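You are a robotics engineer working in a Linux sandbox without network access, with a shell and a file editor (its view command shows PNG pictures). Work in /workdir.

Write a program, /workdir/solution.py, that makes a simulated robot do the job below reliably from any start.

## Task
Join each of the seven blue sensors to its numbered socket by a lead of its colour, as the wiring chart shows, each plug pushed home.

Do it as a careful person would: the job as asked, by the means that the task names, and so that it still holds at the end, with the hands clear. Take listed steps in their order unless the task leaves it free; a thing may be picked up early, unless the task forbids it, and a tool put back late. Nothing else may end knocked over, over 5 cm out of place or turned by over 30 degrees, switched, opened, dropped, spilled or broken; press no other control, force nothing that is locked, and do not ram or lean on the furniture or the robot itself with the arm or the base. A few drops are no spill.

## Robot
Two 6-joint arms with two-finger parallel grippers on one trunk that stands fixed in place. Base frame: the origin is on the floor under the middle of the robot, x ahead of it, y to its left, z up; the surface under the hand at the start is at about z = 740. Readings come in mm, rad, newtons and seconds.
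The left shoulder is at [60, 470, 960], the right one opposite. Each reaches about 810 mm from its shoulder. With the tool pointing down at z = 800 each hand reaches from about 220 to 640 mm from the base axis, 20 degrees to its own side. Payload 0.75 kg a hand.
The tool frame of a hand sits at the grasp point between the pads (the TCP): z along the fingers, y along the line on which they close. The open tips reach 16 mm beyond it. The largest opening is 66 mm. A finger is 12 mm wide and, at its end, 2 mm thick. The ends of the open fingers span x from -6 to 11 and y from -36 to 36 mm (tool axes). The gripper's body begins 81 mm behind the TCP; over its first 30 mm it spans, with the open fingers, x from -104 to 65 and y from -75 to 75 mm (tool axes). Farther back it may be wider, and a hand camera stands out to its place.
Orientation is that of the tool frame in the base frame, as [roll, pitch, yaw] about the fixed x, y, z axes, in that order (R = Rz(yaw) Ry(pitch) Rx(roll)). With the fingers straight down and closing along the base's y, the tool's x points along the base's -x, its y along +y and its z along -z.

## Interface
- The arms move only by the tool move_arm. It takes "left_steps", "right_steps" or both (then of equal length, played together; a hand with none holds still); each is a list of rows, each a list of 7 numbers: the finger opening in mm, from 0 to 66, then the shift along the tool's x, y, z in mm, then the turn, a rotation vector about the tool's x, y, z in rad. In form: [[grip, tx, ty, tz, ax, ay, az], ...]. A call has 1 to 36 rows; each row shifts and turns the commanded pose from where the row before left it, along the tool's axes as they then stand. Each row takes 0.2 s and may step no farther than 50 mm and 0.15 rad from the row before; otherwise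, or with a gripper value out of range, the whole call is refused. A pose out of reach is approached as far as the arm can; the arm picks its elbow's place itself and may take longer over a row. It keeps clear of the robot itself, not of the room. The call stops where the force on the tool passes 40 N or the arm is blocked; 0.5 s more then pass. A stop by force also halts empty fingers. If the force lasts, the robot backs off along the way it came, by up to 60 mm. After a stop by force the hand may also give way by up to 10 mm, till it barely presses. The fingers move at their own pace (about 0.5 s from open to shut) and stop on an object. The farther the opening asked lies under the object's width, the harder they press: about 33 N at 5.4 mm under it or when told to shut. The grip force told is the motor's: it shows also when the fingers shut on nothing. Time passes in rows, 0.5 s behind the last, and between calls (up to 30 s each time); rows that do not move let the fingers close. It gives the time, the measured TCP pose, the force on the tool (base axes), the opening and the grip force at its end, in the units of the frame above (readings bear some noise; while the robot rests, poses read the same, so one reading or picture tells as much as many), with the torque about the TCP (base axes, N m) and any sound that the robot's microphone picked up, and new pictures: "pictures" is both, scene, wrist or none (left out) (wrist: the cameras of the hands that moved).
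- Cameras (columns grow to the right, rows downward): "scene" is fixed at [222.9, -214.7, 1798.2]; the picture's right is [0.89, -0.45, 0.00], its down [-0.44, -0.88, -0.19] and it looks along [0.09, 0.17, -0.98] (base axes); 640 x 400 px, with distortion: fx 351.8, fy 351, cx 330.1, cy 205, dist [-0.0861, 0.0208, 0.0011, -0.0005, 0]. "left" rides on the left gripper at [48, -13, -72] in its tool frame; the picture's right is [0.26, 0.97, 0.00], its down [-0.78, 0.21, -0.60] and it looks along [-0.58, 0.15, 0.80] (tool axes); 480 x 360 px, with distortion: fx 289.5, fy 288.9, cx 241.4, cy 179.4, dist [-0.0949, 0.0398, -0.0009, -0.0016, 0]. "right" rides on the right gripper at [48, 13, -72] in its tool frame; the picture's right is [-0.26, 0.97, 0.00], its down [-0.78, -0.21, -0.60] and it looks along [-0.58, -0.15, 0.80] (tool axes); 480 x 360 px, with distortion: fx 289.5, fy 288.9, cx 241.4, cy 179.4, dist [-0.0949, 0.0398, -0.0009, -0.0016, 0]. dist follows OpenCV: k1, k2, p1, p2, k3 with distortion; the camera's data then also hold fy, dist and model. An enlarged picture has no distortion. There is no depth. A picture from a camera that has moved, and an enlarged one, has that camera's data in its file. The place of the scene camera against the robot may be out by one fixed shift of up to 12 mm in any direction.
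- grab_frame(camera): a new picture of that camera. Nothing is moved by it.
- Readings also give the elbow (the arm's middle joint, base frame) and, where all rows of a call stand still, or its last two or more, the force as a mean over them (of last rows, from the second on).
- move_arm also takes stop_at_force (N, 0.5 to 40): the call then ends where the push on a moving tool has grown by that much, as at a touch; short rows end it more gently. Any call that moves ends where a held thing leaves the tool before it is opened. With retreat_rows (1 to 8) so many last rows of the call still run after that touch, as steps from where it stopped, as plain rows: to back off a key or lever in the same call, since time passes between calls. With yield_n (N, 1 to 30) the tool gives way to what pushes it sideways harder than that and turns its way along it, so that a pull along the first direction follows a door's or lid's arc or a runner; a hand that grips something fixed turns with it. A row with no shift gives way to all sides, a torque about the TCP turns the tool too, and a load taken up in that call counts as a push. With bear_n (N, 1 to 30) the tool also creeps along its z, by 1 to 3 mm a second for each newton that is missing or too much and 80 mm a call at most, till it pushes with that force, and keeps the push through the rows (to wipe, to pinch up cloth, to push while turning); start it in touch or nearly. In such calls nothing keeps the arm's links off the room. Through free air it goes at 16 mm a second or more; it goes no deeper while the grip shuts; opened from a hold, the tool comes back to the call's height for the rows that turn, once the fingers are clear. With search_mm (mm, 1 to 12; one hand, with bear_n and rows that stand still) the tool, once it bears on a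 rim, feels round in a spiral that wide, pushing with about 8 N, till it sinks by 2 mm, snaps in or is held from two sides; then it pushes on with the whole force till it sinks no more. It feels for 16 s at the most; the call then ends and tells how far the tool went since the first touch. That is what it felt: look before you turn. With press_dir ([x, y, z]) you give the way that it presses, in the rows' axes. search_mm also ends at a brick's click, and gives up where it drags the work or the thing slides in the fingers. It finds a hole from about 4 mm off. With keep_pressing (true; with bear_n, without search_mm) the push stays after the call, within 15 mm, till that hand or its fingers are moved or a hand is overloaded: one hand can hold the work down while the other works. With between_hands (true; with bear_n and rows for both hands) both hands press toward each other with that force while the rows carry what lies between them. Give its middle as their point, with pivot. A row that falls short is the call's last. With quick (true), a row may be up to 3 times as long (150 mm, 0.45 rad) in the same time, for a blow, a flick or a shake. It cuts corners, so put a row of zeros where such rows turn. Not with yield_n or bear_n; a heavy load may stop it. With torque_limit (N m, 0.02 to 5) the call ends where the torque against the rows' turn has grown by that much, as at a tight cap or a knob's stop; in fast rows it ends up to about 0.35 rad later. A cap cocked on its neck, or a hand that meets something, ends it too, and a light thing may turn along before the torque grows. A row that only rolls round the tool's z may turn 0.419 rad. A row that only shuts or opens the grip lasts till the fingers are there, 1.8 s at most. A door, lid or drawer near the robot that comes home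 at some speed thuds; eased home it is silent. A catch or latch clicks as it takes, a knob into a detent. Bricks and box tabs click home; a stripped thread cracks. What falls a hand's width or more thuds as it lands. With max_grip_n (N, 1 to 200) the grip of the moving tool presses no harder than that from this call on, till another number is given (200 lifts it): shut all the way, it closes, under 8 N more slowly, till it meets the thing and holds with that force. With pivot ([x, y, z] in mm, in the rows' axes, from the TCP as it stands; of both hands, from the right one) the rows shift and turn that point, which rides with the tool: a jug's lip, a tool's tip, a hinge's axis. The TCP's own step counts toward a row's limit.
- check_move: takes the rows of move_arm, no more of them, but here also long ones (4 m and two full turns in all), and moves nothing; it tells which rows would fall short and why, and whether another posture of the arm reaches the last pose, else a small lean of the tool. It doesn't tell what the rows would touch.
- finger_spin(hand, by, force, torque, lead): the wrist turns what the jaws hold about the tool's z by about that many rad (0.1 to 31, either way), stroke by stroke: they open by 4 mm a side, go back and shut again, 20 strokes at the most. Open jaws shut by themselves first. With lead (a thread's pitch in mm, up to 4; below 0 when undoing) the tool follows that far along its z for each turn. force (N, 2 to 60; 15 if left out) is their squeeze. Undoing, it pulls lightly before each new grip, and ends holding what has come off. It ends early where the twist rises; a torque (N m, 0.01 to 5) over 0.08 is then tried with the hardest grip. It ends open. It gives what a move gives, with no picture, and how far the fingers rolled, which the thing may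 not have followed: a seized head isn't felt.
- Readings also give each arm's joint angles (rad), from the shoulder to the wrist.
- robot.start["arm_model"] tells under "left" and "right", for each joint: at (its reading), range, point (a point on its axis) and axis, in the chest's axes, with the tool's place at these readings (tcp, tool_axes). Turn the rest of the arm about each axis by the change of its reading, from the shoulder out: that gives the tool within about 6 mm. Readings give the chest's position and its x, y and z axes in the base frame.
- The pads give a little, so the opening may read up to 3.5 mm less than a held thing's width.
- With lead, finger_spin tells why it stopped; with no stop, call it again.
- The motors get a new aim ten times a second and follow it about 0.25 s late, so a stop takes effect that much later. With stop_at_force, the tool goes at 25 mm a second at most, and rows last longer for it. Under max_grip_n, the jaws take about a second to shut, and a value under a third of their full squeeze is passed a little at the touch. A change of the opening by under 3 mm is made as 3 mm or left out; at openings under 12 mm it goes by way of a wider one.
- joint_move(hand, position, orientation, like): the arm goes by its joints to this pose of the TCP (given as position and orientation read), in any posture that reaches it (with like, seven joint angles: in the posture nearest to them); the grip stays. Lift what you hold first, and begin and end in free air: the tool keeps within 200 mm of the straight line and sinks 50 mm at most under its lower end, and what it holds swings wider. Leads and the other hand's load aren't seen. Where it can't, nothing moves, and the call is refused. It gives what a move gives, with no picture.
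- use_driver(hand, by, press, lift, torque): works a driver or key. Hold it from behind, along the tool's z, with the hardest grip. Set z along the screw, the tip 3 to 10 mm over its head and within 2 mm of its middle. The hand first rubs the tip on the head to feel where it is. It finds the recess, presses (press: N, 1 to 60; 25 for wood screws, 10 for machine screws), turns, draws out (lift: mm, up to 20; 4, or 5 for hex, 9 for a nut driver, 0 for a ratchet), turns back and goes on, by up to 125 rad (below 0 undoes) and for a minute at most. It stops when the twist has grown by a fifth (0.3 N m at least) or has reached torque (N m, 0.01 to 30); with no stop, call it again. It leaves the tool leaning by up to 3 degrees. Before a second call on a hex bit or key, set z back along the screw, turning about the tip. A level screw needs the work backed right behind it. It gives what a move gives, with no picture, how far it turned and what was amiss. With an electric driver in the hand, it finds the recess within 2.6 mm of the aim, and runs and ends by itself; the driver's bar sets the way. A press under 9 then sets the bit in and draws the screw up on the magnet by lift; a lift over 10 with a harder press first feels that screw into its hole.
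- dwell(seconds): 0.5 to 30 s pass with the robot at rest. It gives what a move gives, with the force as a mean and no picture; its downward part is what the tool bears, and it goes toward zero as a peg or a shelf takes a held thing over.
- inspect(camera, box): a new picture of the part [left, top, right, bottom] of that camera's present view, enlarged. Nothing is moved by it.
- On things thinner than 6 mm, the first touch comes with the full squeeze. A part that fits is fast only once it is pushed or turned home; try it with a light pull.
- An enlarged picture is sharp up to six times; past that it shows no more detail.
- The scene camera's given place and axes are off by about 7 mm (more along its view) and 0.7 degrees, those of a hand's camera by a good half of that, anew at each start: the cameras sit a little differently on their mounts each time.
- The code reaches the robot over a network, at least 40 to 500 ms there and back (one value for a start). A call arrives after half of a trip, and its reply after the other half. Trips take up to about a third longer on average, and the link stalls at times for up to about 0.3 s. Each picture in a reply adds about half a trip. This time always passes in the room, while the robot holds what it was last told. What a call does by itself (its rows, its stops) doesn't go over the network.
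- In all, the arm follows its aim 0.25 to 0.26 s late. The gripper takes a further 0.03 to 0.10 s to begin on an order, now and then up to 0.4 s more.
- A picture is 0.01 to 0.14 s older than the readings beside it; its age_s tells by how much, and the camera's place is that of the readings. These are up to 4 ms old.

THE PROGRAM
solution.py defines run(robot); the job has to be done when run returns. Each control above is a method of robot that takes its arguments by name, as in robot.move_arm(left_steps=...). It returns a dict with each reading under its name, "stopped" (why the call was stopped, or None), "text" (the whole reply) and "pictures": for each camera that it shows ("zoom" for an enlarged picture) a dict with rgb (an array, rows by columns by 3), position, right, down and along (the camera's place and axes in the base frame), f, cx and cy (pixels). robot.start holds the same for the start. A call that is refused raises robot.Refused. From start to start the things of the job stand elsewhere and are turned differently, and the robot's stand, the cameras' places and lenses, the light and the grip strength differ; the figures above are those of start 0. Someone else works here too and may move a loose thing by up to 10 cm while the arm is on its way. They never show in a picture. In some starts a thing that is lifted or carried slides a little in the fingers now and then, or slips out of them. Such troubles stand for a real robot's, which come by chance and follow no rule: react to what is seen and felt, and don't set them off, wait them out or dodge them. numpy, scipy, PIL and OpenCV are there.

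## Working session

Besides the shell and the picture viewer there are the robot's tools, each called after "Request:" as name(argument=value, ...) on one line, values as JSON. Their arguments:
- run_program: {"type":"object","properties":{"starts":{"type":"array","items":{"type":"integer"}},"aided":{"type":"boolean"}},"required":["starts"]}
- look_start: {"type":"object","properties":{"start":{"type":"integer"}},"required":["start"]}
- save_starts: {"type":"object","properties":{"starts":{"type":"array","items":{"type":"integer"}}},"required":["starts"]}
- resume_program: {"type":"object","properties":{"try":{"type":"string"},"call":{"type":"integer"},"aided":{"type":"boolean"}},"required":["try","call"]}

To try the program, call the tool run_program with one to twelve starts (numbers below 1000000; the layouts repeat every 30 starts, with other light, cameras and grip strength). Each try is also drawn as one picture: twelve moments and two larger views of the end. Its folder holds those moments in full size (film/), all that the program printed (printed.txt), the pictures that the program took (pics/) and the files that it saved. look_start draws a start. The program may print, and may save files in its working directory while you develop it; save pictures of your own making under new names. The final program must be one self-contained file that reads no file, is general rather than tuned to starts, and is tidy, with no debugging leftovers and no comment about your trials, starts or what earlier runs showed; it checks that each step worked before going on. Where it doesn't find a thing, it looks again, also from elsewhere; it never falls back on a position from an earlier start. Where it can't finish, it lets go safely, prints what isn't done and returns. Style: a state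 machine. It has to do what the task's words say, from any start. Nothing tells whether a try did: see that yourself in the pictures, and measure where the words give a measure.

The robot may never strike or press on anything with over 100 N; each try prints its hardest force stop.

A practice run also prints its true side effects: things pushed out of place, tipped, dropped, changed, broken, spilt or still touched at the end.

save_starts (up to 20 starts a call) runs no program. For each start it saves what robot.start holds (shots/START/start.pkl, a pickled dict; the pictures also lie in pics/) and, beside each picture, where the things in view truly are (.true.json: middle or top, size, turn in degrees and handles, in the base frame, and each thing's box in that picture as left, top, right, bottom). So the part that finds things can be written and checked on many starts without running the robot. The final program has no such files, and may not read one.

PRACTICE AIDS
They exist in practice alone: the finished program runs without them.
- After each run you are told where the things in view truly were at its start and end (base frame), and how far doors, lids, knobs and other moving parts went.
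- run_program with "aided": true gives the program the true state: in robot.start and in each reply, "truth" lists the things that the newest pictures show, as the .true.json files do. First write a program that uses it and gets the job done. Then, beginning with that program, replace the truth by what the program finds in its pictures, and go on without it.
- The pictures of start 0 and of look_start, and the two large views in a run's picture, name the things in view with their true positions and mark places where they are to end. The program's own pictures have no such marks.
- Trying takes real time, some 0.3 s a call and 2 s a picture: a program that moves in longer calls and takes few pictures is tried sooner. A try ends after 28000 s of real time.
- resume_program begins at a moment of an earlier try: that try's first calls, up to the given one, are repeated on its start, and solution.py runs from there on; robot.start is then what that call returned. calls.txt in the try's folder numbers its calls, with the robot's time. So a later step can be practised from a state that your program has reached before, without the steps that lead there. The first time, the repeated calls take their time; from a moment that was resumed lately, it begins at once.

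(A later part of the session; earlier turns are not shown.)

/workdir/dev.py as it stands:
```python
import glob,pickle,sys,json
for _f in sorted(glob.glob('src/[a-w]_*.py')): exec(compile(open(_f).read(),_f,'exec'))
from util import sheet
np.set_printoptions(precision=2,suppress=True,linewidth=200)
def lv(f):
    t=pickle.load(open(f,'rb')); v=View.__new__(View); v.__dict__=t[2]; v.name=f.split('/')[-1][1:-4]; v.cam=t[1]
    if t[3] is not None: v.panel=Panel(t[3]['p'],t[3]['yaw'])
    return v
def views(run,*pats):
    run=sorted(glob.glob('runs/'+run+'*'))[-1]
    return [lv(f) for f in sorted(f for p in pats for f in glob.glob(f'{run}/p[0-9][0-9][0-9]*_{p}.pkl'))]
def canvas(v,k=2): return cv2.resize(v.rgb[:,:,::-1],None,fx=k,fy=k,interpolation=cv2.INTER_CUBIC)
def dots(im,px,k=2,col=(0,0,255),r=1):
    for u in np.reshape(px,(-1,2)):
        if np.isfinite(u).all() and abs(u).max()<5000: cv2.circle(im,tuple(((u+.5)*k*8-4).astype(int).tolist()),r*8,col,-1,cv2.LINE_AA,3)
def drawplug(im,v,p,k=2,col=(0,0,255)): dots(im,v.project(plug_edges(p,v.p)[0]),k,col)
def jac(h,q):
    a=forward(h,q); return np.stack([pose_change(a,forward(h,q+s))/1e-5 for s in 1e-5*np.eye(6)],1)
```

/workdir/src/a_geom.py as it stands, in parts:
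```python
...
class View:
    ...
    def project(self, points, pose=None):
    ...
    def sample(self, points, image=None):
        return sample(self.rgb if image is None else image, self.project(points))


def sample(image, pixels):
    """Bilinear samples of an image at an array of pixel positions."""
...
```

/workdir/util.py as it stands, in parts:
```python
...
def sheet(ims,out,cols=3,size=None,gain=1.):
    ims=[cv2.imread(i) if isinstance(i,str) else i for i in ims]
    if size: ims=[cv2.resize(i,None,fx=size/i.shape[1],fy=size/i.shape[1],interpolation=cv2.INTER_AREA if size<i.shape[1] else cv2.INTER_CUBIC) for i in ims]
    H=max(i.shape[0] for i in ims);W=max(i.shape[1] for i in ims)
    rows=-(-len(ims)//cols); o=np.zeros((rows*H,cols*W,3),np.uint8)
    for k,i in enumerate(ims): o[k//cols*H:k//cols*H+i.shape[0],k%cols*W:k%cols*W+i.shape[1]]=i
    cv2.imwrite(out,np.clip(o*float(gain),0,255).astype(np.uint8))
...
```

Request:
run_program(starts=[31,34,35,37,41,43,47,48,51,55,56,57])

```text
start 31: the program ran to its end; ended at 50 s after 37 calls; force stops 0; side effects: none; picture: runs/019_start31/film.png
truly, at the start (base frame, mm): yellow sensor lead middle [326.0, 270.0, 743.0]; yellow plug middle [331.0, 154.0, 747.0], turned 11.0 degrees; yellow plug middle [370.0, 163.0, 747.0], turned -167.0 degrees; yellow sensor lead middle [425.0, -481.0, 743.0]; yellow plug middle [383.0, -372.0, 747.0], turned -170.0 degrees; yellow plug middle [422.0, -365.0, 747.0], turned 12.0 degrees; orange sensor lead middle [449.0, 247.0, 743.0]; orange plug middle [422.0, 131.0, 747.0], turned -152.0 degrees; orange plug middle [461.0, 136.0, 747.0], turned 174.0 degrees; black sensor lead middle [513.0, -461.0, 743.0]; black plug middle [465.0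, -355.0, 747.0], turned -166.0 degrees; black plug middle [504.0, -345.0, 747.0], turned 15.0 degrees; orange sensor lead middle [564.0, 286.0, 745.0]; orange plug middle [538.0, 171.0, 747.0], turned 163.0 degrees; orange plug middle [561.0, 181.0, 749.0], turned 143.0 degrees; black sensor lead middle [640.0, 269.0, 743.0]
truly, at the end (base frame, mm): yellow sensor lead middle [326.0, 270.0, 743.0]; yellow plug middle [331.0, 154.0, 747.0], turned 11.0 degrees; yellow plug middle [370.0, 163.0, 747.0], turned -167.0 degrees; yellow sensor lead middle [425.0, -481.0, 743.0]; yellow plug middle [383.0, -372.0, 747.0], turned -170.0 degrees; yellow plug middle [422.0, -365.0, 747.0], turned 12.0 degrees; orange sensor lead middle [449.0, 247.0, 743.0]; orange plug middle [422.0, 131.0, 747.0], turned -152.0 degrees; orange plug middle [461.0, 136.0, 747.0], turned 174.0 degrees; black sensor lead middle [513.0, -461.0, 743.0]; black plug middle [465.0, -355.0, 747.0], turned -166.0 degrees; black plug middle [504.0, -345.0, 747.0], turned 15.0 degrees; orange sensor lead middle [564.0, 286.0, 745.0]; orange plug middle [538.0, 171.0, 747.0], turned 163.0 degrees; orange plug middle [561.0, 181.0, 749.0], turned 143.0 degrees; black sensor lead middle [640.0, 269.0, 743.0]

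start 34: the program ran to its end; ended at 57 s after 39 calls; force stops 0; side effects: none; picture: runs/019_start34/film.png
truly, at the start (base frame, mm): yellow sensor lead middle [332.0, 199.0, 745.0]; yellow plug middle [311.0, 88.0, 747.0], turned -3.0 degrees; yellow plug middle [351.0, 86.0, 747.0], turned 177.0 degrees; yellow sensor lead middle [243.0, -283.0, 741.0]; yellow plug middle [282.0, -173.0, 747.0], turned -30.0 degrees; yellow plug middle [316.0, -194.0, 747.0], turned -31.0 degrees; orange sensor lead middle [300.0, 277.0, 743.0]; orange plug middle [313.0, 162.0, 747.0], turned 12.0 degrees; orange plug middle [352.0, 173.0, 747.0], turned 15.0 degrees; black sensor lead middle [387.0, -450.0, 743.0]; black plug middle [361.0, -337.0, 747.0], turned -178.0 degrees; black plug middle [401.0, -335.0, 747.0], turned 4.0 degrees; orange sensor lead middle [460.0, 327.0, 743.0]; orange plug middle [449.0, 212.0, 747.0], turned 4.0 degrees; orange plug middle [489.0, 215.0, 747.0], turned -175.0 degrees; black sensor lead middle [561.0, 323.0, 743.0]
truly, at the end (base frame, mm): yellow sensor lead middle [332.0, 199.0, 745.0]; yellow plug middle [311.0, 88.0, 747.0], turned -3.0 degrees; yellow plug middle [351.0, 86.0, 747.0], turned 177.0 degrees; yellow sensor lead middle [243.0, -283.0, 741.0]; yellow plug middle [282.0, -173.0, 747.0], turned -30.0 degrees; yellow plug middle [316.0, -194.0, 747.0], turned -31.0 degrees; orange sensor lead middle [300.0, 277.0, 743.0]; orange plug middle [313.0, 162.0, 747.0], turned 12.0 degrees; orange plug middle [352.0, 173.0, 747.0], turned 15.0 degrees; black sensor lead middle [387.0, -450.0, 743.0]; black plug middle [361.0, -337.0, 747.0], turned -178.0 degrees; black plug middle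 [401.0, -335.0, 747.0], turned 4.0 degrees; orange sensor lead middle [460.0, 327.0, 743.0]; orange plug middle [449.0, 212.0, 747.0], turned 4.0 degrees; orange plug middle [489.0, 215.0, 747.0], turned -175.0 degrees; black sensor lead middle [561.0, 323.0, 743.0]

start 35: the program ran to its end; ended at 49 s after 37 calls; force stops 0; side effects: none; picture: runs/019_start35/film.png
truly, at the start (base frame, mm): yellow sensor lead middle [268.0, 257.0, 743.0]; yellow plug middle [252.0, 142.0, 747.0], turned -9.0 degrees; yellow plug middle [292.0, 143.0, 747.0], turned -165.0 degrees; yellow sensor lead middle [319.0, -331.0, 745.0]; yellow plug middle [257.0, -232.0, 747.0], turned -161.0 degrees; yellow plug middle [295.0, -219.0, 747.0], turned 19.0 degrees; orange sensor lead middle [288.0, 154.0, 747.0]; orange plug middle [233.0, 62.0, 747.0], turned 18.0 degrees; orange plug middle [271.0, 75.0, 747.0], turned -161.0 degrees; black sensor lead middle [345.0, -428.0, 743.0]; black plug middle [322.0, -314.0, 747.0], turned -179.0 degrees; black plug middle [362.0, -312.0, 747.0], turned 4.0 degrees; orange sensor lead middle [441.0, 249.0, 743.0]; orange plug middle [407.0, 138.0, 747.0], turned -8.0 degrees; orange plug middle [447.0, 133.0, 747.0], turned 174.0 degrees; black sensor lead middle [538.0, 224.0, 743.0]
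truly, at the end (base frame, mm): yellow sensor lead middle [268.0, 257.0, 743.0]; yellow plug middle [252.0, 142.0, 747.0], turned -9.0 degrees; yellow plug middle [292.0, 143.0, 747.0], turned -165.0 degrees; yellow sensor lead middle [319.0, -331.0, 745.0]; yellow plug middle [257.0, -232.0, 747.0], turned -161.0 degrees; yellow plug middle [295.0, -219.0, 747.0], turned 19.0 degrees; orange sensor lead middle [288.0, 154.0, 747.0]; orange plug middle [233.0, 62.0, 747.0], turned 18.0 degrees; orange plug middle [271.0, 75.0, 747.0], turned -161.0 degrees; black sensor lead middle [345.0, -428.0, 743.0]; black plug middle [322.0, -314.0, 747.0], turned -179.0 degrees; black plug middle [362.0, -312.0, 747.0], turned 4.0 degrees; orange sensor lead middle [441.0, 249.0, 743.0]; orange plug middle [407.0, 138.0, 747.0], turned -8.0 degrees; orange plug middle [447.0, 133.0, 747.0], turned 174.0 degrees; black sensor lead middle [538.0, 224.0, 743.0]

start 37: the program ran to its end; ended at 13 s after 14 calls; force stops 0; side effects: none; picture: runs/019_start37/film.png
truly, at the start (base frame, mm): yellow sensor lead middle [312.0, 289.0, 745.0]; yellow plug middle [273.0, 178.0, 747.0], turned 167.0 degrees; yellow plug middle [312.0, 174.0, 748.0], turned 161.0 degrees; yellow sensor lead middle [413.0, -432.0, 744.0]; yellow plug middle [340.0, -342.0, 747.0], turned -150.0 degrees; yellow plug middle [371.0, -324.0, 747.0], turned -151.0 degrees; orange sensor lead middle [304.0, 201.0, 743.0]; orange plug middle [308.0, 85.0, 747.0], turned 10.0 degrees; orange plug middle [348.0, 94.0, 747.0], turned -167.0 degrees; black sensor lead middle [453.0, -437.0, 744.0]; black plug middle [437.0, -322.0, 748.0], turned -164.0 degrees; black plug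 middle [477.0, -324.0, 747.0], turned 178.0 degrees; orange sensor lead middle [526.0, 272.0, 744.0]; orange plug middle [451.0, 184.0, 747.0], turned 150.0 degrees; orange plug middle [485.0, 164.0, 747.0], turned 150.0 degrees; black sensor lead middle [553.0, 266.0, 747.0]
truly, at the end (base frame, mm): yellow sensor lead middle [312.0, 289.0, 745.0]; yellow plug middle [273.0, 178.0, 747.0], turned 167.0 degrees; yellow plug middle [312.0, 174.0, 748.0], turned 161.0 degrees; yellow sensor lead middle [413.0, -432.0, 744.0]; yellow plug middle [340.0, -342.0, 747.0], turned -150.0 degrees; yellow plug middle [371.0, -324.0, 747.0], turned -151.0 degrees; orange sensor lead middle [304.0, 201.0, 743.0]; orange plug middle [308.0, 85.0, 747.0], turned 10.0 degrees; orange plug middle [348.0, 94.0, 747.0], turned -167.0 degrees; black sensor lead middle [453.0, -437.0, 744.0]; black plug middle [437.0, -322.0, 748.0], turned -164.0 degrees; black plug middle [477.0, -324.0, 747.0], turned 178.0 degrees; orange sensor lead middle [526.0, 272.0, 744.0]; orange plug middle [451.0, 184.0, 747.0], turned 150.0 degrees; orange plug middle [485.0, 164.0, 747.0], turned 150.0 degrees; black sensor lead middle [553.0, 266.0, 747.0]
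no panel

start 41: the program ran to its end; ended at 55 s after 38 calls; force stops 0; side effects: none; picture: runs/019_start41/film.png
truly, at the start (base frame, mm): yellow sensor lead middle [216.0, 297.0, 743.0]; yellow plug middle [194.0, 188.0, 747.0], turned 2.0 degrees; yellow plug middle [245.0, 179.0, 747.0], turned 8.0 degrees; yellow sensor lead middle [345.0, -431.0, 745.0]; yellow plug middle [357.0, -313.0, 748.0], turned -149.0 degrees; orange sensor lead middle [263.0, 303.0, 746.0]; orange plug middle [315.0, 200.0, 747.0], turned -145.0 degrees; orange plug middle [346.0, 222.0, 747.0], turned -144.0 degrees; black sensor lead middle [343.0, -418.0, 746.0]; black plug middle [389.0, -309.0, 747.0], turned -29.0 degrees; black plug middle [424.0, -336.0, 747.0], turned -35.0 degrees; orange sensor lead middle [436.0, 300.0, 743.0]; orange plug middle [407.0, 188.0, 747.0], turned -6.0 degrees; orange plug middle [447.0, 185.0, 747.0], turned 176.0 degrees; black sensor lead middle [567.0, 333.0, 743.0]; black plug middle [494.0, 244.0, 747.0], turned -31.0 degrees
truly, at the end (base frame, mm): yellow sensor lead middle [216.0, 297.0, 743.0]; yellow plug middle [194.0, 188.0, 747.0], turned 2.0 degrees; yellow plug middle [245.0, 179.0, 747.0], turned 8.0 degrees; yellow sensor lead middle [345.0, -431.0, 745.0]; yellow plug middle [281.0, -328.0, 747.0], turned -157.0 degrees; yellow plug middle [357.0, -313.0, 748.0], turned -149.0 degrees; orange sensor lead middle [263.0, 303.0, 746.0]; orange plug middle [315.0, 200.0, 747.0], turned -145.0 degrees; orange plug middle [346.0, 222.0, 747.0], turned -144.0 degrees; black sensor lead middle [343.0, -418.0, 746.0]; black plug middle [389.0, -309.0, 747.0], turned -29.0 degrees; black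 plug middle [424.0, -336.0, 747.0], turned -35.0 degrees; orange sensor lead middle [436.0, 300.0, 743.0]; orange plug middle [407.0, 188.0, 747.0], turned -6.0 degrees; orange plug middle [447.0, 185.0, 747.0], turned 176.0 degrees; black sensor lead middle [567.0, 333.0, 743.0]

start 43: the program ran to its end; ended at 48 s after 37 calls; force stops 0; side effects: none; picture: runs/019_start43/film.png
truly, at the start (base frame, mm): yellow sensor lead middle [303.0, 278.0, 742.0]; yellow plug middle [344.0, 171.0, 747.0], turned 29.0 degrees; yellow plug middle [376.0, 188.0, 747.0], turned 32.0 degrees; yellow sensor lead middle [344.0, -420.0, 743.0]; yellow plug middle [330.0, -304.0, 747.0], turned 176.0 degrees; yellow plug middle [370.0, -306.0, 747.0], turned -3.0 degrees; orange sensor lead middle [328.0, 199.0, 744.0]; orange plug middle [349.0, 89.0, 747.0], turned -157.0 degrees; orange plug middle [388.0, 96.0, 747.0], turned -158.0 degrees; black sensor lead middle [350.0, -307.0, 745.0]; black plug middle [350.0, -192.0, 747.0], turned 171.0 degrees; black plug middle [390.0, -198.0, 747.0], turned 171.0 degrees; orange sensor lead middle [539.0, 301.0, 743.0]; orange plug middle [503.0, 191.0, 747.0], turned -9.0 degrees; orange plug middle [542.0, 186.0, 747.0], turned 173.0 degrees; black sensor lead middle [656.0, 272.0, 743.0]
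truly, at the end (base frame, mm): yellow sensor lead middle [303.0, 278.0, 742.0]; yellow plug middle [344.0, 171.0, 747.0], turned 29.0 degrees; yellow plug middle [376.0, 188.0, 747.0], turned 32.0 degrees; yellow sensor lead middle [344.0, -420.0, 743.0]; yellow plug middle [330.0, -304.0, 747.0], turned 176.0 degrees; yellow plug middle [370.0, -306.0, 747.0], turned -3.0 degrees; orange sensor lead middle [328.0, 199.0, 744.0]; orange plug middle [349.0, 89.0, 747.0], turned -157.0 degrees; orange plug middle [388.0, 96.0, 747.0], turned -158.0 degrees; black sensor lead middle [350.0, -307.0, 745.0]; black plug middle [350.0, -192.0, 747.0], turned 171.0 degrees; black plug middle [390.0, -198.0, 747.0], turned 171.0 degrees; orange sensor lead middle [539.0, 301.0, 743.0]; orange plug middle [503.0, 191.0, 747.0], turned -9.0 degrees; orange plug middle [542.0, 186.0, 747.0], turned 173.0 degrees; black sensor lead middle [656.0, 272.0, 743.0]

start 47: the program ran to its end; ended at 56 s after 38 calls; force stops 0; side effects: none; picture: runs/019_start47/film.png
truly, at the start (base frame, mm): yellow sensor lead middle [334.0, 270.0, 743.0]; yellow plug middle [315.0, 156.0, 747.0], turned 0.0 degrees; yellow plug middle [355.0, 156.0, 747.0], turned -179.0 degrees; yellow sensor lead middle [439.0, -352.0, 750.0]; yellow plug middle [362.0, -266.0, 747.0], turned -150.0 degrees; yellow plug middle [396.0, -246.0, 747.0], turned 30.0 degrees; orange sensor lead middle [430.0, 271.0, 745.0]; orange plug middle [398.0, 163.0, 749.0], turned 38.0 degrees; orange plug middle [439.0, 161.0, 747.0], turned -170.0 degrees; black sensor lead middle [403.0, -442.0, 743.0]; black plug middle [427.0, -329.0, 747.0], turned 148.0 degrees; black plug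 middle [464.0, -343.0, 747.0], turned -21.0 degrees; orange sensor lead middle [525.0, 251.0, 743.0]; orange plug middle [505.0, 137.0, 747.0], turned 0.0 degrees; orange plug middle [545.0, 136.0, 747.0], turned -178.0 degrees; black sensor lead middle [591.0, 254.0, 743.0]
truly, at the end (base frame, mm): yellow sensor lead middle [334.0, 270.0, 743.0]; yellow plug middle [315.0, 156.0, 747.0], turned 0.0 degrees; yellow plug middle [355.0, 156.0, 747.0], turned -179.0 degrees; yellow sensor lead middle [439.0, -352.0, 750.0]; yellow plug middle [362.0, -266.0, 747.0], turned -150.0 degrees; yellow plug middle [396.0, -246.0, 747.0], turned 30.0 degrees; orange sensor lead middle [430.0, 271.0, 745.0]; orange plug middle [398.0, 163.0, 749.0], turned 38.0 degrees; orange plug middle [439.0, 161.0, 747.0], turned -170.0 degrees; black sensor lead middle [403.0, -442.0, 743.0]; black plug middle [427.0, -329.0, 747.0], turned 148.0 degrees; black plug middle [464.0, -343.0, 747.0], turned -21.0 degrees; orange sensor lead middle [525.0, 251.0, 743.0]; orange plug middle [505.0, 137.0, 747.0], turned 0.0 degrees; orange plug middle [545.0, 136.0, 747.0], turned -178.0 degrees; black sensor lead middle [591.0, 254.0, 743.0]

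start 48: the program ran to its end; ended at 54 s after 38 calls; force stops 0; side effects: none; picture: runs/019_start48/film.png
truly, at the start (base frame, mm): yellow sensor lead middle [382.0, 247.0, 743.0]; yellow plug middle [336.0, 141.0, 747.0], turned -15.0 degrees; yellow plug middle [375.0, 131.0, 747.0], turned 167.0 degrees; yellow sensor lead middle [374.0, -392.0, 743.0]; yellow plug middle [398.0, -279.0, 747.0], turned 157.0 degrees; yellow plug middle [435.0, -294.0, 747.0], turned -21.0 degrees; orange sensor lead middle [445.0, 304.0, 743.0]; orange plug middle [424.0, 191.0, 747.0], turned -2.0 degrees; orange plug middle [464.0, 190.0, 747.0], turned -180.0 degrees; black sensor lead middle [453.0, -433.0, 743.0]; black plug middle [487.0, -322.0, 747.0], turned 152.0 degrees; black plug middle [523.0, -340.0, 747.0], turned -26.0 degrees; orange sensor lead middle [559.0, 314.0, 743.0]; orange plug middle [507.0, 211.0, 747.0], turned -18.0 degrees; orange plug middle [545.0, 199.0, 747.0], turned 164.0 degrees; black sensor lead middle [660.0, 317.0, 743.0]
truly, at the end (base frame, mm): yellow sensor lead middle [382.0, 247.0, 743.0]; yellow plug middle [336.0, 141.0, 747.0], turned -15.0 degrees; yellow plug middle [375.0, 131.0, 747.0], turned 167.0 degrees; yellow sensor lead middle [374.0, -392.0, 743.0]; yellow plug middle [398.0, -279.0, 747.0], turned 157.0 degrees; yellow plug middle [435.0, -294.0, 747.0], turned -21.0 degrees; orange sensor lead middle [445.0, 304.0, 743.0]; orange plug middle [424.0, 191.0, 747.0], turned -2.0 degrees; orange plug middle [464.0, 190.0, 747.0], turned -180.0 degrees; black sensor lead middle [453.0, -433.0, 743.0]; black plug middle [487.0, -322.0, 747.0], turned 152.0 degrees; black plug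 middle [523.0, -340.0, 747.0], turned -26.0 degrees; orange sensor lead middle [559.0, 314.0, 743.0]; orange plug middle [507.0, 211.0, 747.0], turned -18.0 degrees; orange plug middle [545.0, 199.0, 747.0], turned 164.0 degrees; black sensor lead middle [660.0, 317.0, 743.0]

start 51: the program ran to its end; ended at 45 s after 38 calls; force stops 0; side effects: none; picture: runs/019_start51/film.png
truly, at the start (base frame, mm): yellow sensor lead middle [273.0, 403.0, 744.0]; yellow plug middle [213.0, 306.0, 747.0], turned -18.0 degrees; yellow plug middle [260.0, 284.0, 748.0], turned 35.0 degrees; yellow sensor lead middle [321.0, -313.0, 743.0]; yellow plug middle [274.0, -207.0, 747.0], turned -167.0 degrees; yellow plug middle [313.0, -197.0, 747.0], turned 15.0 degrees; orange sensor lead middle [280.0, 276.0, 745.0]; orange plug middle [231.0, 176.0, 747.0], turned 16.0 degrees; orange plug middle [268.0, 192.0, 747.0], turned -156.0 degrees; black sensor lead middle [395.0, -312.0, 743.0]; black plug middle [391.0, -196.0, 747.0], turned 172.0 degrees; black plug middle [430.0, -201.0, 747.0], turned -7.0 degrees; orange sensor lead middle [323.0, 375.0, 745.0]; orange plug middle [361.0, 271.0, 747.0], turned 33.0 degrees; orange plug middle [402.0, 284.0, 747.0], turned 35.0 degrees; black sensor lead middle [426.0, 382.0, 743.0]
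truly, at the end (base frame, mm): yellow sensor lead middle [273.0, 403.0, 744.0]; yellow plug middle [213.0, 306.0, 747.0], turned -18.0 degrees; yellow plug middle [260.0, 284.0, 748.0], turned 35.0 degrees; yellow sensor lead middle [321.0, -313.0, 743.0]; yellow plug middle [274.0, -207.0, 747.0], turned -167.0 degrees; yellow plug middle [313.0, -197.0, 747.0], turned 15.0 degrees; orange sensor lead middle [280.0, 276.0, 745.0]; orange plug middle [231.0, 176.0, 747.0], turned 16.0 degrees; orange plug middle [268.0, 192.0, 747.0], turned -156.0 degrees; black sensor lead middle [395.0, -312.0, 743.0]; black plug middle [391.0, -196.0, 747.0], turned 172.0 degrees; black plug middle [430.0, -201.0, 747.0], turned -7.0 degrees; orange sensor lead middle [323.0, 375.0, 745.0]; orange plug middle [361.0, 271.0, 747.0], turned 33.0 degrees; orange plug middle [402.0, 284.0, 747.0], turned 35.0 degrees; black sensor lead middle [426.0, 382.0, 743.0]

start 55: the program ran to its end; ended at 62 s after 38 calls; force stops 0; side effects: none; picture: runs/019_start55/film.png
truly, at the start (base frame, mm): yellow sensor lead middle [443.0, 122.0, 746.0]; yellow plug middle [361.0, 45.0, 747.0], turned -40.0 degrees; yellow plug middle [392.0, 19.0, 747.0], turned 141.0 degrees; yellow sensor lead middle [346.0, -370.0, 743.0]; yellow plug middle [339.0, -254.0, 747.0], turned 173.0 degrees; yellow plug middle [379.0, -259.0, 747.0], turned -6.0 degrees; orange sensor lead middle [418.0, 222.0, 743.0]; orange plug middle [417.0, 107.0, 747.0], turned 4.0 degrees; orange plug middle [456.0, 113.0, 747.0], turned -170.0 degrees; black sensor lead middle [535.0, -503.0, 743.0]; black plug middle [480.0, -401.0, 747.0], turned -162.0 degrees; black plug middle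 [518.0, -388.0, 747.0], turned 19.0 degrees; orange sensor lead middle [505.0, 234.0, 743.0]; orange plug middle [504.0, 119.0, 747.0], turned 5.0 degrees; orange plug middle [543.0, 125.0, 747.0], turned -170.0 degrees; black sensor lead middle [603.0, 206.0, 743.0]
truly, at the end (base frame, mm): yellow sensor lead middle [443.0, 122.0, 746.0]; yellow plug middle [361.0, 45.0, 747.0], turned -40.0 degrees; yellow plug middle [392.0, 19.0, 747.0], turned 141.0 degrees; yellow sensor lead middle [346.0, -370.0, 743.0]; yellow plug middle [339.0, -254.0, 747.0], turned 173.0 degrees; yellow plug middle [379.0, -259.0, 747.0], turned -6.0 degrees; orange sensor lead middle [418.0, 222.0, 743.0]; orange plug middle [417.0, 107.0, 747.0], turned 4.0 degrees; orange plug middle [456.0, 113.0, 747.0], turned -170.0 degrees; black sensor lead middle [535.0, -503.0, 743.0]; black plug middle [480.0, -401.0, 747.0], turned -162.0 degrees; black plug middle [518.0, -388.0, 747.0], turned 19.0 degrees; orange sensor lead middle [505.0, 234.0, 743.0]; orange plug middle [504.0, 119.0, 747.0], turned 5.0 degrees; orange plug middle [543.0, 125.0, 747.0], turned -170.0 degrees; black sensor lead middle [603.0, 206.0, 743.0]

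start 56: the program ran to its end; ended at 45 s after 40 calls; force stops 0; side effects: none; picture: runs/019_start56/film.png
truly, at the start (base frame, mm): yellow sensor lead middle [347.0, 380.0, 749.0]; yellow plug middle [277.0, 294.0, 748.0], turned -31.0 degrees; yellow plug middle [308.0, 274.0, 747.0], turned -16.0 degrees; yellow sensor lead middle [315.0, -219.0, 743.0]; yellow plug middle [303.0, -104.0, 747.0], turned 175.0 degrees; yellow plug middle [343.0, -107.0, 747.0], turned -3.0 degrees; orange sensor lead middle [400.0, 350.0, 744.0]; orange plug middle [375.0, 237.0, 747.0], turned 176.0 degrees; orange plug middle [422.0, 236.0, 747.0], turned -180.0 degrees; black sensor lead middle [460.0, -348.0, 743.0]; black plug middle [402.0, -247.0, 747.0], turned -161.0 degrees; black plug middle [440.0, -234.0, 747.0], turned 21.0 degrees; orange sensor lead middle [467.0, 356.0, 743.0]; orange plug middle [455.0, 238.0, 747.0], turned -2.0 degrees; orange plug middle [494.0, 246.0, 747.0], turned -176.0 degrees; black sensor lead middle [598.0, 340.0, 743.0]
truly, at the end (base frame, mm): yellow sensor lead middle [347.0, 380.0, 749.0]; yellow plug middle [277.0, 294.0, 748.0], turned -31.0 degrees; yellow plug middle [308.0, 274.0, 747.0], turned -16.0 degrees; yellow sensor lead middle [315.0, -219.0, 743.0]; yellow plug middle [303.0, -104.0, 747.0], turned 175.0 degrees; yellow plug middle [343.0, -107.0, 747.0], turned -3.0 degrees; orange sensor lead middle [400.0, 350.0, 744.0]; orange plug middle [375.0, 237.0, 747.0], turned 176.0 degrees; orange plug middle [422.0, 236.0, 747.0], turned -180.0 degrees; black sensor lead middle [460.0, -348.0, 743.0]; black plug middle [402.0, -247.0, 747.0], turned -161.0 degrees; black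 plug middle [440.0, -234.0, 747.0], turned 21.0 degrees; orange sensor lead middle [467.0, 356.0, 743.0]; orange plug middle [455.0, 238.0, 747.0], turned -2.0 degrees; orange plug middle [494.0, 246.0, 747.0], turned -176.0 degrees; black sensor lead middle [598.0, 340.0, 743.0]

start 57: the program ran to its end; ended at 54 s after 36 calls; force stops 0; side effects: none; picture: runs/019_start57/film.png
truly, at the start (base frame, mm): yellow sensor lead middle [314.0, 388.0, 743.0]; yellow plug middle [273.0, 279.0, 747.0], turned -11.0 degrees; yellow plug middle [312.0, 272.0, 747.0], turned -14.0 degrees; yellow sensor lead middle [310.0, -306.0, 743.0]; yellow plug middle [272.0, -196.0, 747.0], turned -172.0 degrees; yellow plug middle [312.0, -190.0, 747.0], turned 10.0 degrees; orange sensor lead middle [291.0, 302.0, 750.0]; orange plug middle [291.0, 188.0, 747.0], turned 11.0 degrees; orange plug middle [330.0, 196.0, 747.0], turned 11.0 degrees; black sensor lead middle [446.0, -341.0, 744.0]; black plug middle [411.0, -229.0, 747.0], turned -172.0 degrees; black plug middle [442.0, -228.0, 747.0], turned -169.0 degrees; orange sensor lead middle [412.0, 393.0, 743.0]; orange plug middle [443.0, 281.0, 747.0], turned 24.0 degrees; orange plug middle [479.0, 298.0, 747.0], turned -154.0 degrees; black sensor lead middle [630.0, 324.0, 743.0]
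truly, at the end (base frame, mm): yellow sensor lead middle [314.0, 388.0, 743.0]; yellow plug middle [273.0, 279.0, 747.0], turned -11.0 degrees; yellow plug middle [312.0, 272.0, 747.0], turned -14.0 degrees; yellow sensor lead middle [310.0, -306.0, 743.0]; yellow plug middle [272.0, -196.0, 747.0], turned -172.0 degrees; yellow plug middle [312.0, -190.0, 747.0], turned 10.0 degrees; orange sensor lead middle [291.0, 302.0, 750.0]; orange plug middle [291.0, 188.0, 747.0], turned 11.0 degrees; orange plug middle [330.0, 196.0, 747.0], turned 11.0 degrees; black sensor lead middle [446.0, -341.0, 744.0]; black plug middle [411.0, -229.0, 747.0], turned -172.0 degrees; black plug middle [442.0, -228.0, 747.0], turned -169.0 degrees; orange sensor lead middle [412.0, 393.0, 743.0]; orange plug middle [443.0, 281.0, 747.0], turned 24.0 degrees; orange plug middle [479.0, 298.0, 747.0], turned -154.0 degrees; black sensor lead middle [630.0, 324.0, 743.0]
```

```bash
cd /workdir && cat >> dev.py <<'E'
def stitch(vs,P):
    best=np.full(P.shape[:-1],-1e9); out=np.zeros(P.shape[:-1]+(3,),np.uint8)
    for v in vs:
        px=v.project(P); m=np.minimum(px,v.size-1-px).min(-1); k=(m>best)&(m>0); out[k]=sample(v.rgb,px)[k]; best=np.maximum(best,m)
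    return out
def plane(x,y,z,res):
    X,Y=np.meshgrid(np.arange(x[1],x[0],-res),np.arange(y[1],y[0],-res),indexing='ij'); return np.stack([X,Y,np.full(X.shape,float(z))],-1)
S19=[31,34,35,37,41,43,47,48,51,55,56,57]
E
python3 -c "
from dev import *
ims=[]
for s in S19:
    vs=views(f'019_start{s}','mos'); im=stitch(vs,plane((130,760),(-620,540),747,1.75))[:,:,::-1].copy(); im=np.clip(im*(130/np.median(im)),0,255).astype(np.uint8); cv2.putText(im,f'{s} {len(vs)}',(4,16),0,.6,(0,0,255),2); ims.append(im)
sheet(ims,'v/a.png',3)
ims=[views(f'019_start{s}','chart')[0].rgb[:,:,::-1] for s in S19]; sheet(ims,'v/b.png',4,480,1.2)
"
```

```text
(no output)
```

View /workdir/v/a.png

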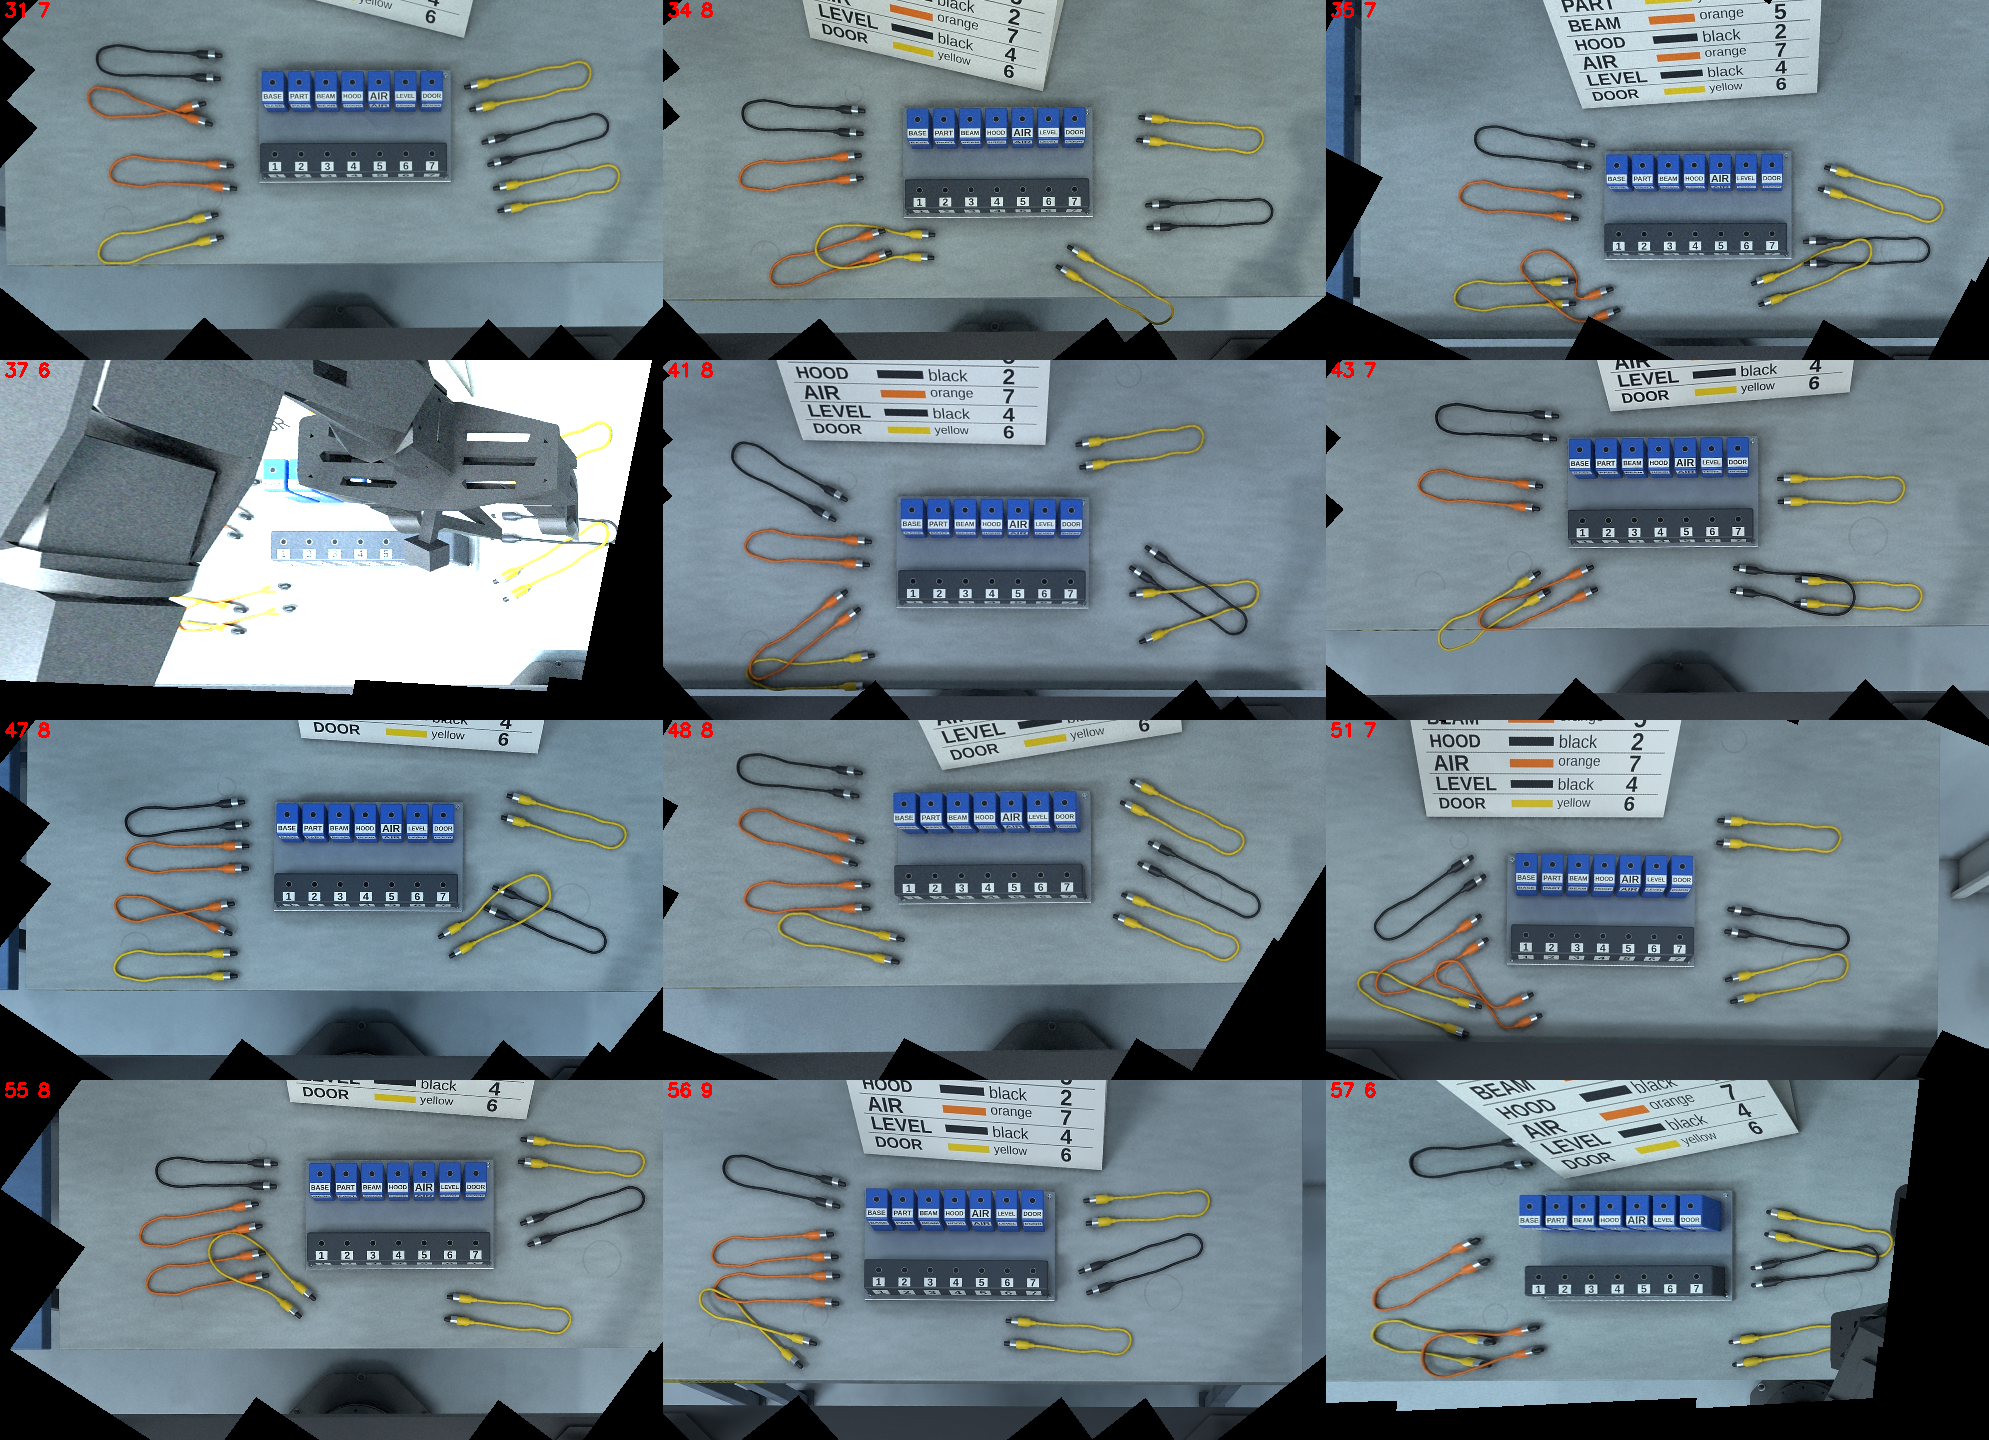

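View /workdir/v/b.png

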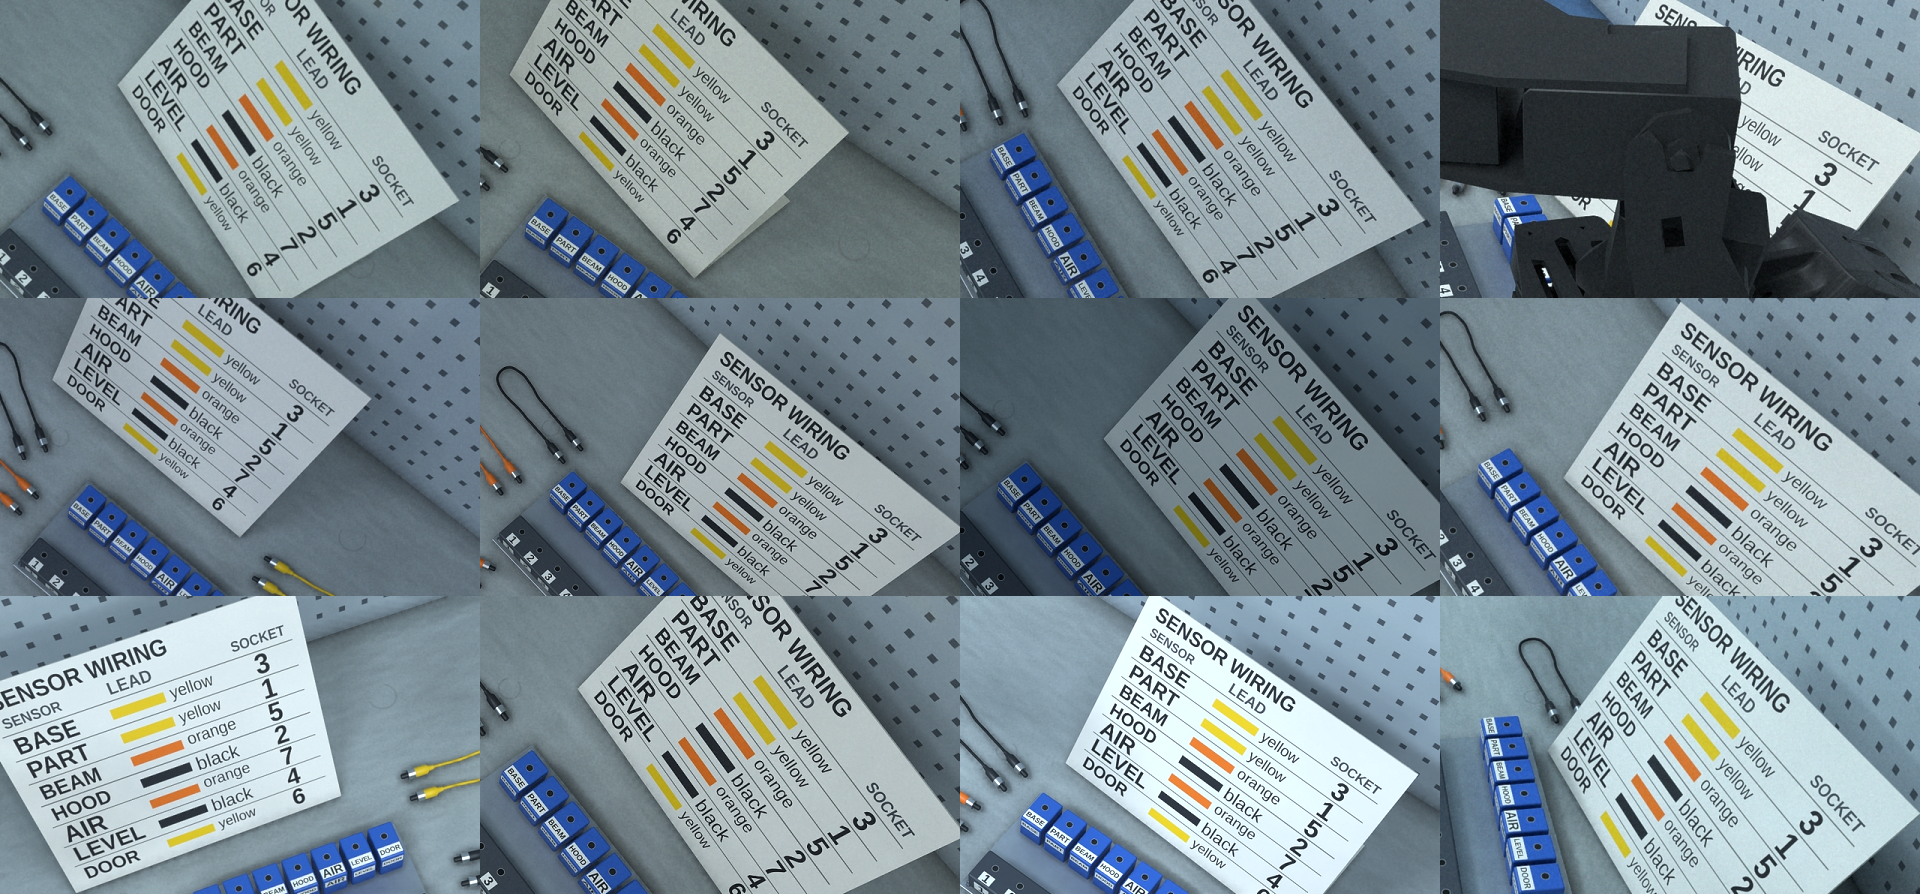

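```bash
cd /workdir && ./lg 019_start37 1,6 400; cat runs/019_start37/calls.txt | head -4 | cut -c1-400; ./lg 019_start57 1,3 200;  python3 -c "
from dev import *
for s in S19:
    v=views(f'019_start{s}','all')[0]; print(s,v.p,v.R[:,2],v.f)
ims=[views(f'019_start{s}','all')[0].rgb[:,:,::-1] for s in (37,57,41,51)]; sheet(ims,'v/b.png',2,640,1.4)
"
```

```text
park left 2.6 [333.71 601.21 1094.34] lag [-3.5 -22.3 3.6 2.7 0.9 -2.] F [6.8 3.7 4.7] gap 65.9 q [-0.45 -0.17 1.65 -0. 1.68 -0.45]
park 5.4 [332.29 -600.68 1094.08] lag [-1.3 -18.9 -0.8 0. -0.6 -0.3] F [6.7 -3.2 4.9] gap 65.9 q [-0.45 -0.17 1.65 -0. 1.68 -0.45]
1 2.6 s joint_move
2 5.4 s joint_move
3 5.8 s grab_frame
4 6.5 s inspect
park left 1.8 [333.79 601.06 1093.85] lag [-3.4 -21. 0.7 1.7 4.4 -0.3] F [7.6 3.9 2.1] gap 66.1 q [-0.45 -0.17 1.65 -0. 1.68 -0.45]
park 4.4 [332.96 -600.6 1093.93] lag [-3.7 -22.4 2.3 1.9 -2.7 -4.1] F [6.8 -2.9 3.3] gap 66.1 q [-0.45 -0.17 1.65 -0. 1.69 -0.44]
go+0 left 15.1 [-4.25 0.46 -1.66 0.48 0.38 -0.04] lag [-3.9 5.8 -32.7 -3.9 5.6 -3.] F [-9.6 13.4 -5.6] gap 66.1 q [0.93 0.72 0.64 -0.05 1.72 0.65]
31 [ 198.2 -174.1 1837.7] [ 0.15  0.16 -0.98] [389.3 388.4]
34 [ 146.8  -99.1 1833.4] [ 0.2   0.15 -0.97] [401.6 400.7]
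35 [ 195.3 -220.5 1795.9] [ 0.11  0.2  -0.98] [383.4 382.6]
37 [ 227.3 -817.8 1404.8] [ 0.16  0.77 -0.62] [423.2 422.2]
41 [ 160.5  -82.4 1835.2] [ 0.1   0.08 -0.99] [341.2 340.5]
43 [ 232.  -177.2 1803.3] [ 0.12  0.13 -0.98] [324.2 323.4]
47 [ 252.7 -223.2 1818.9] [ 0.14  0.18 -0.97] [389.6 388.7]
48 [ 224.6 -352.9 1775.5] [ 0.21  0.34 -0.92] [397.5 396.6]
51 [  22.5  156.1 1772.4] [ 0.23 -0.09 -0.97] [388.8 387.9]
55 [ 282.1 -204.4 1815.4] [ 0.11  0.15 -0.98] [403.5 402.6]
56 [ -51.  -235.9 2084.1] [ 0.31  0.24 -0.92] [506.  504.8]
57 [ 356.7 -662.9 1508. ] [ 0.08  0.68 -0.72] [390.  389.2]
```

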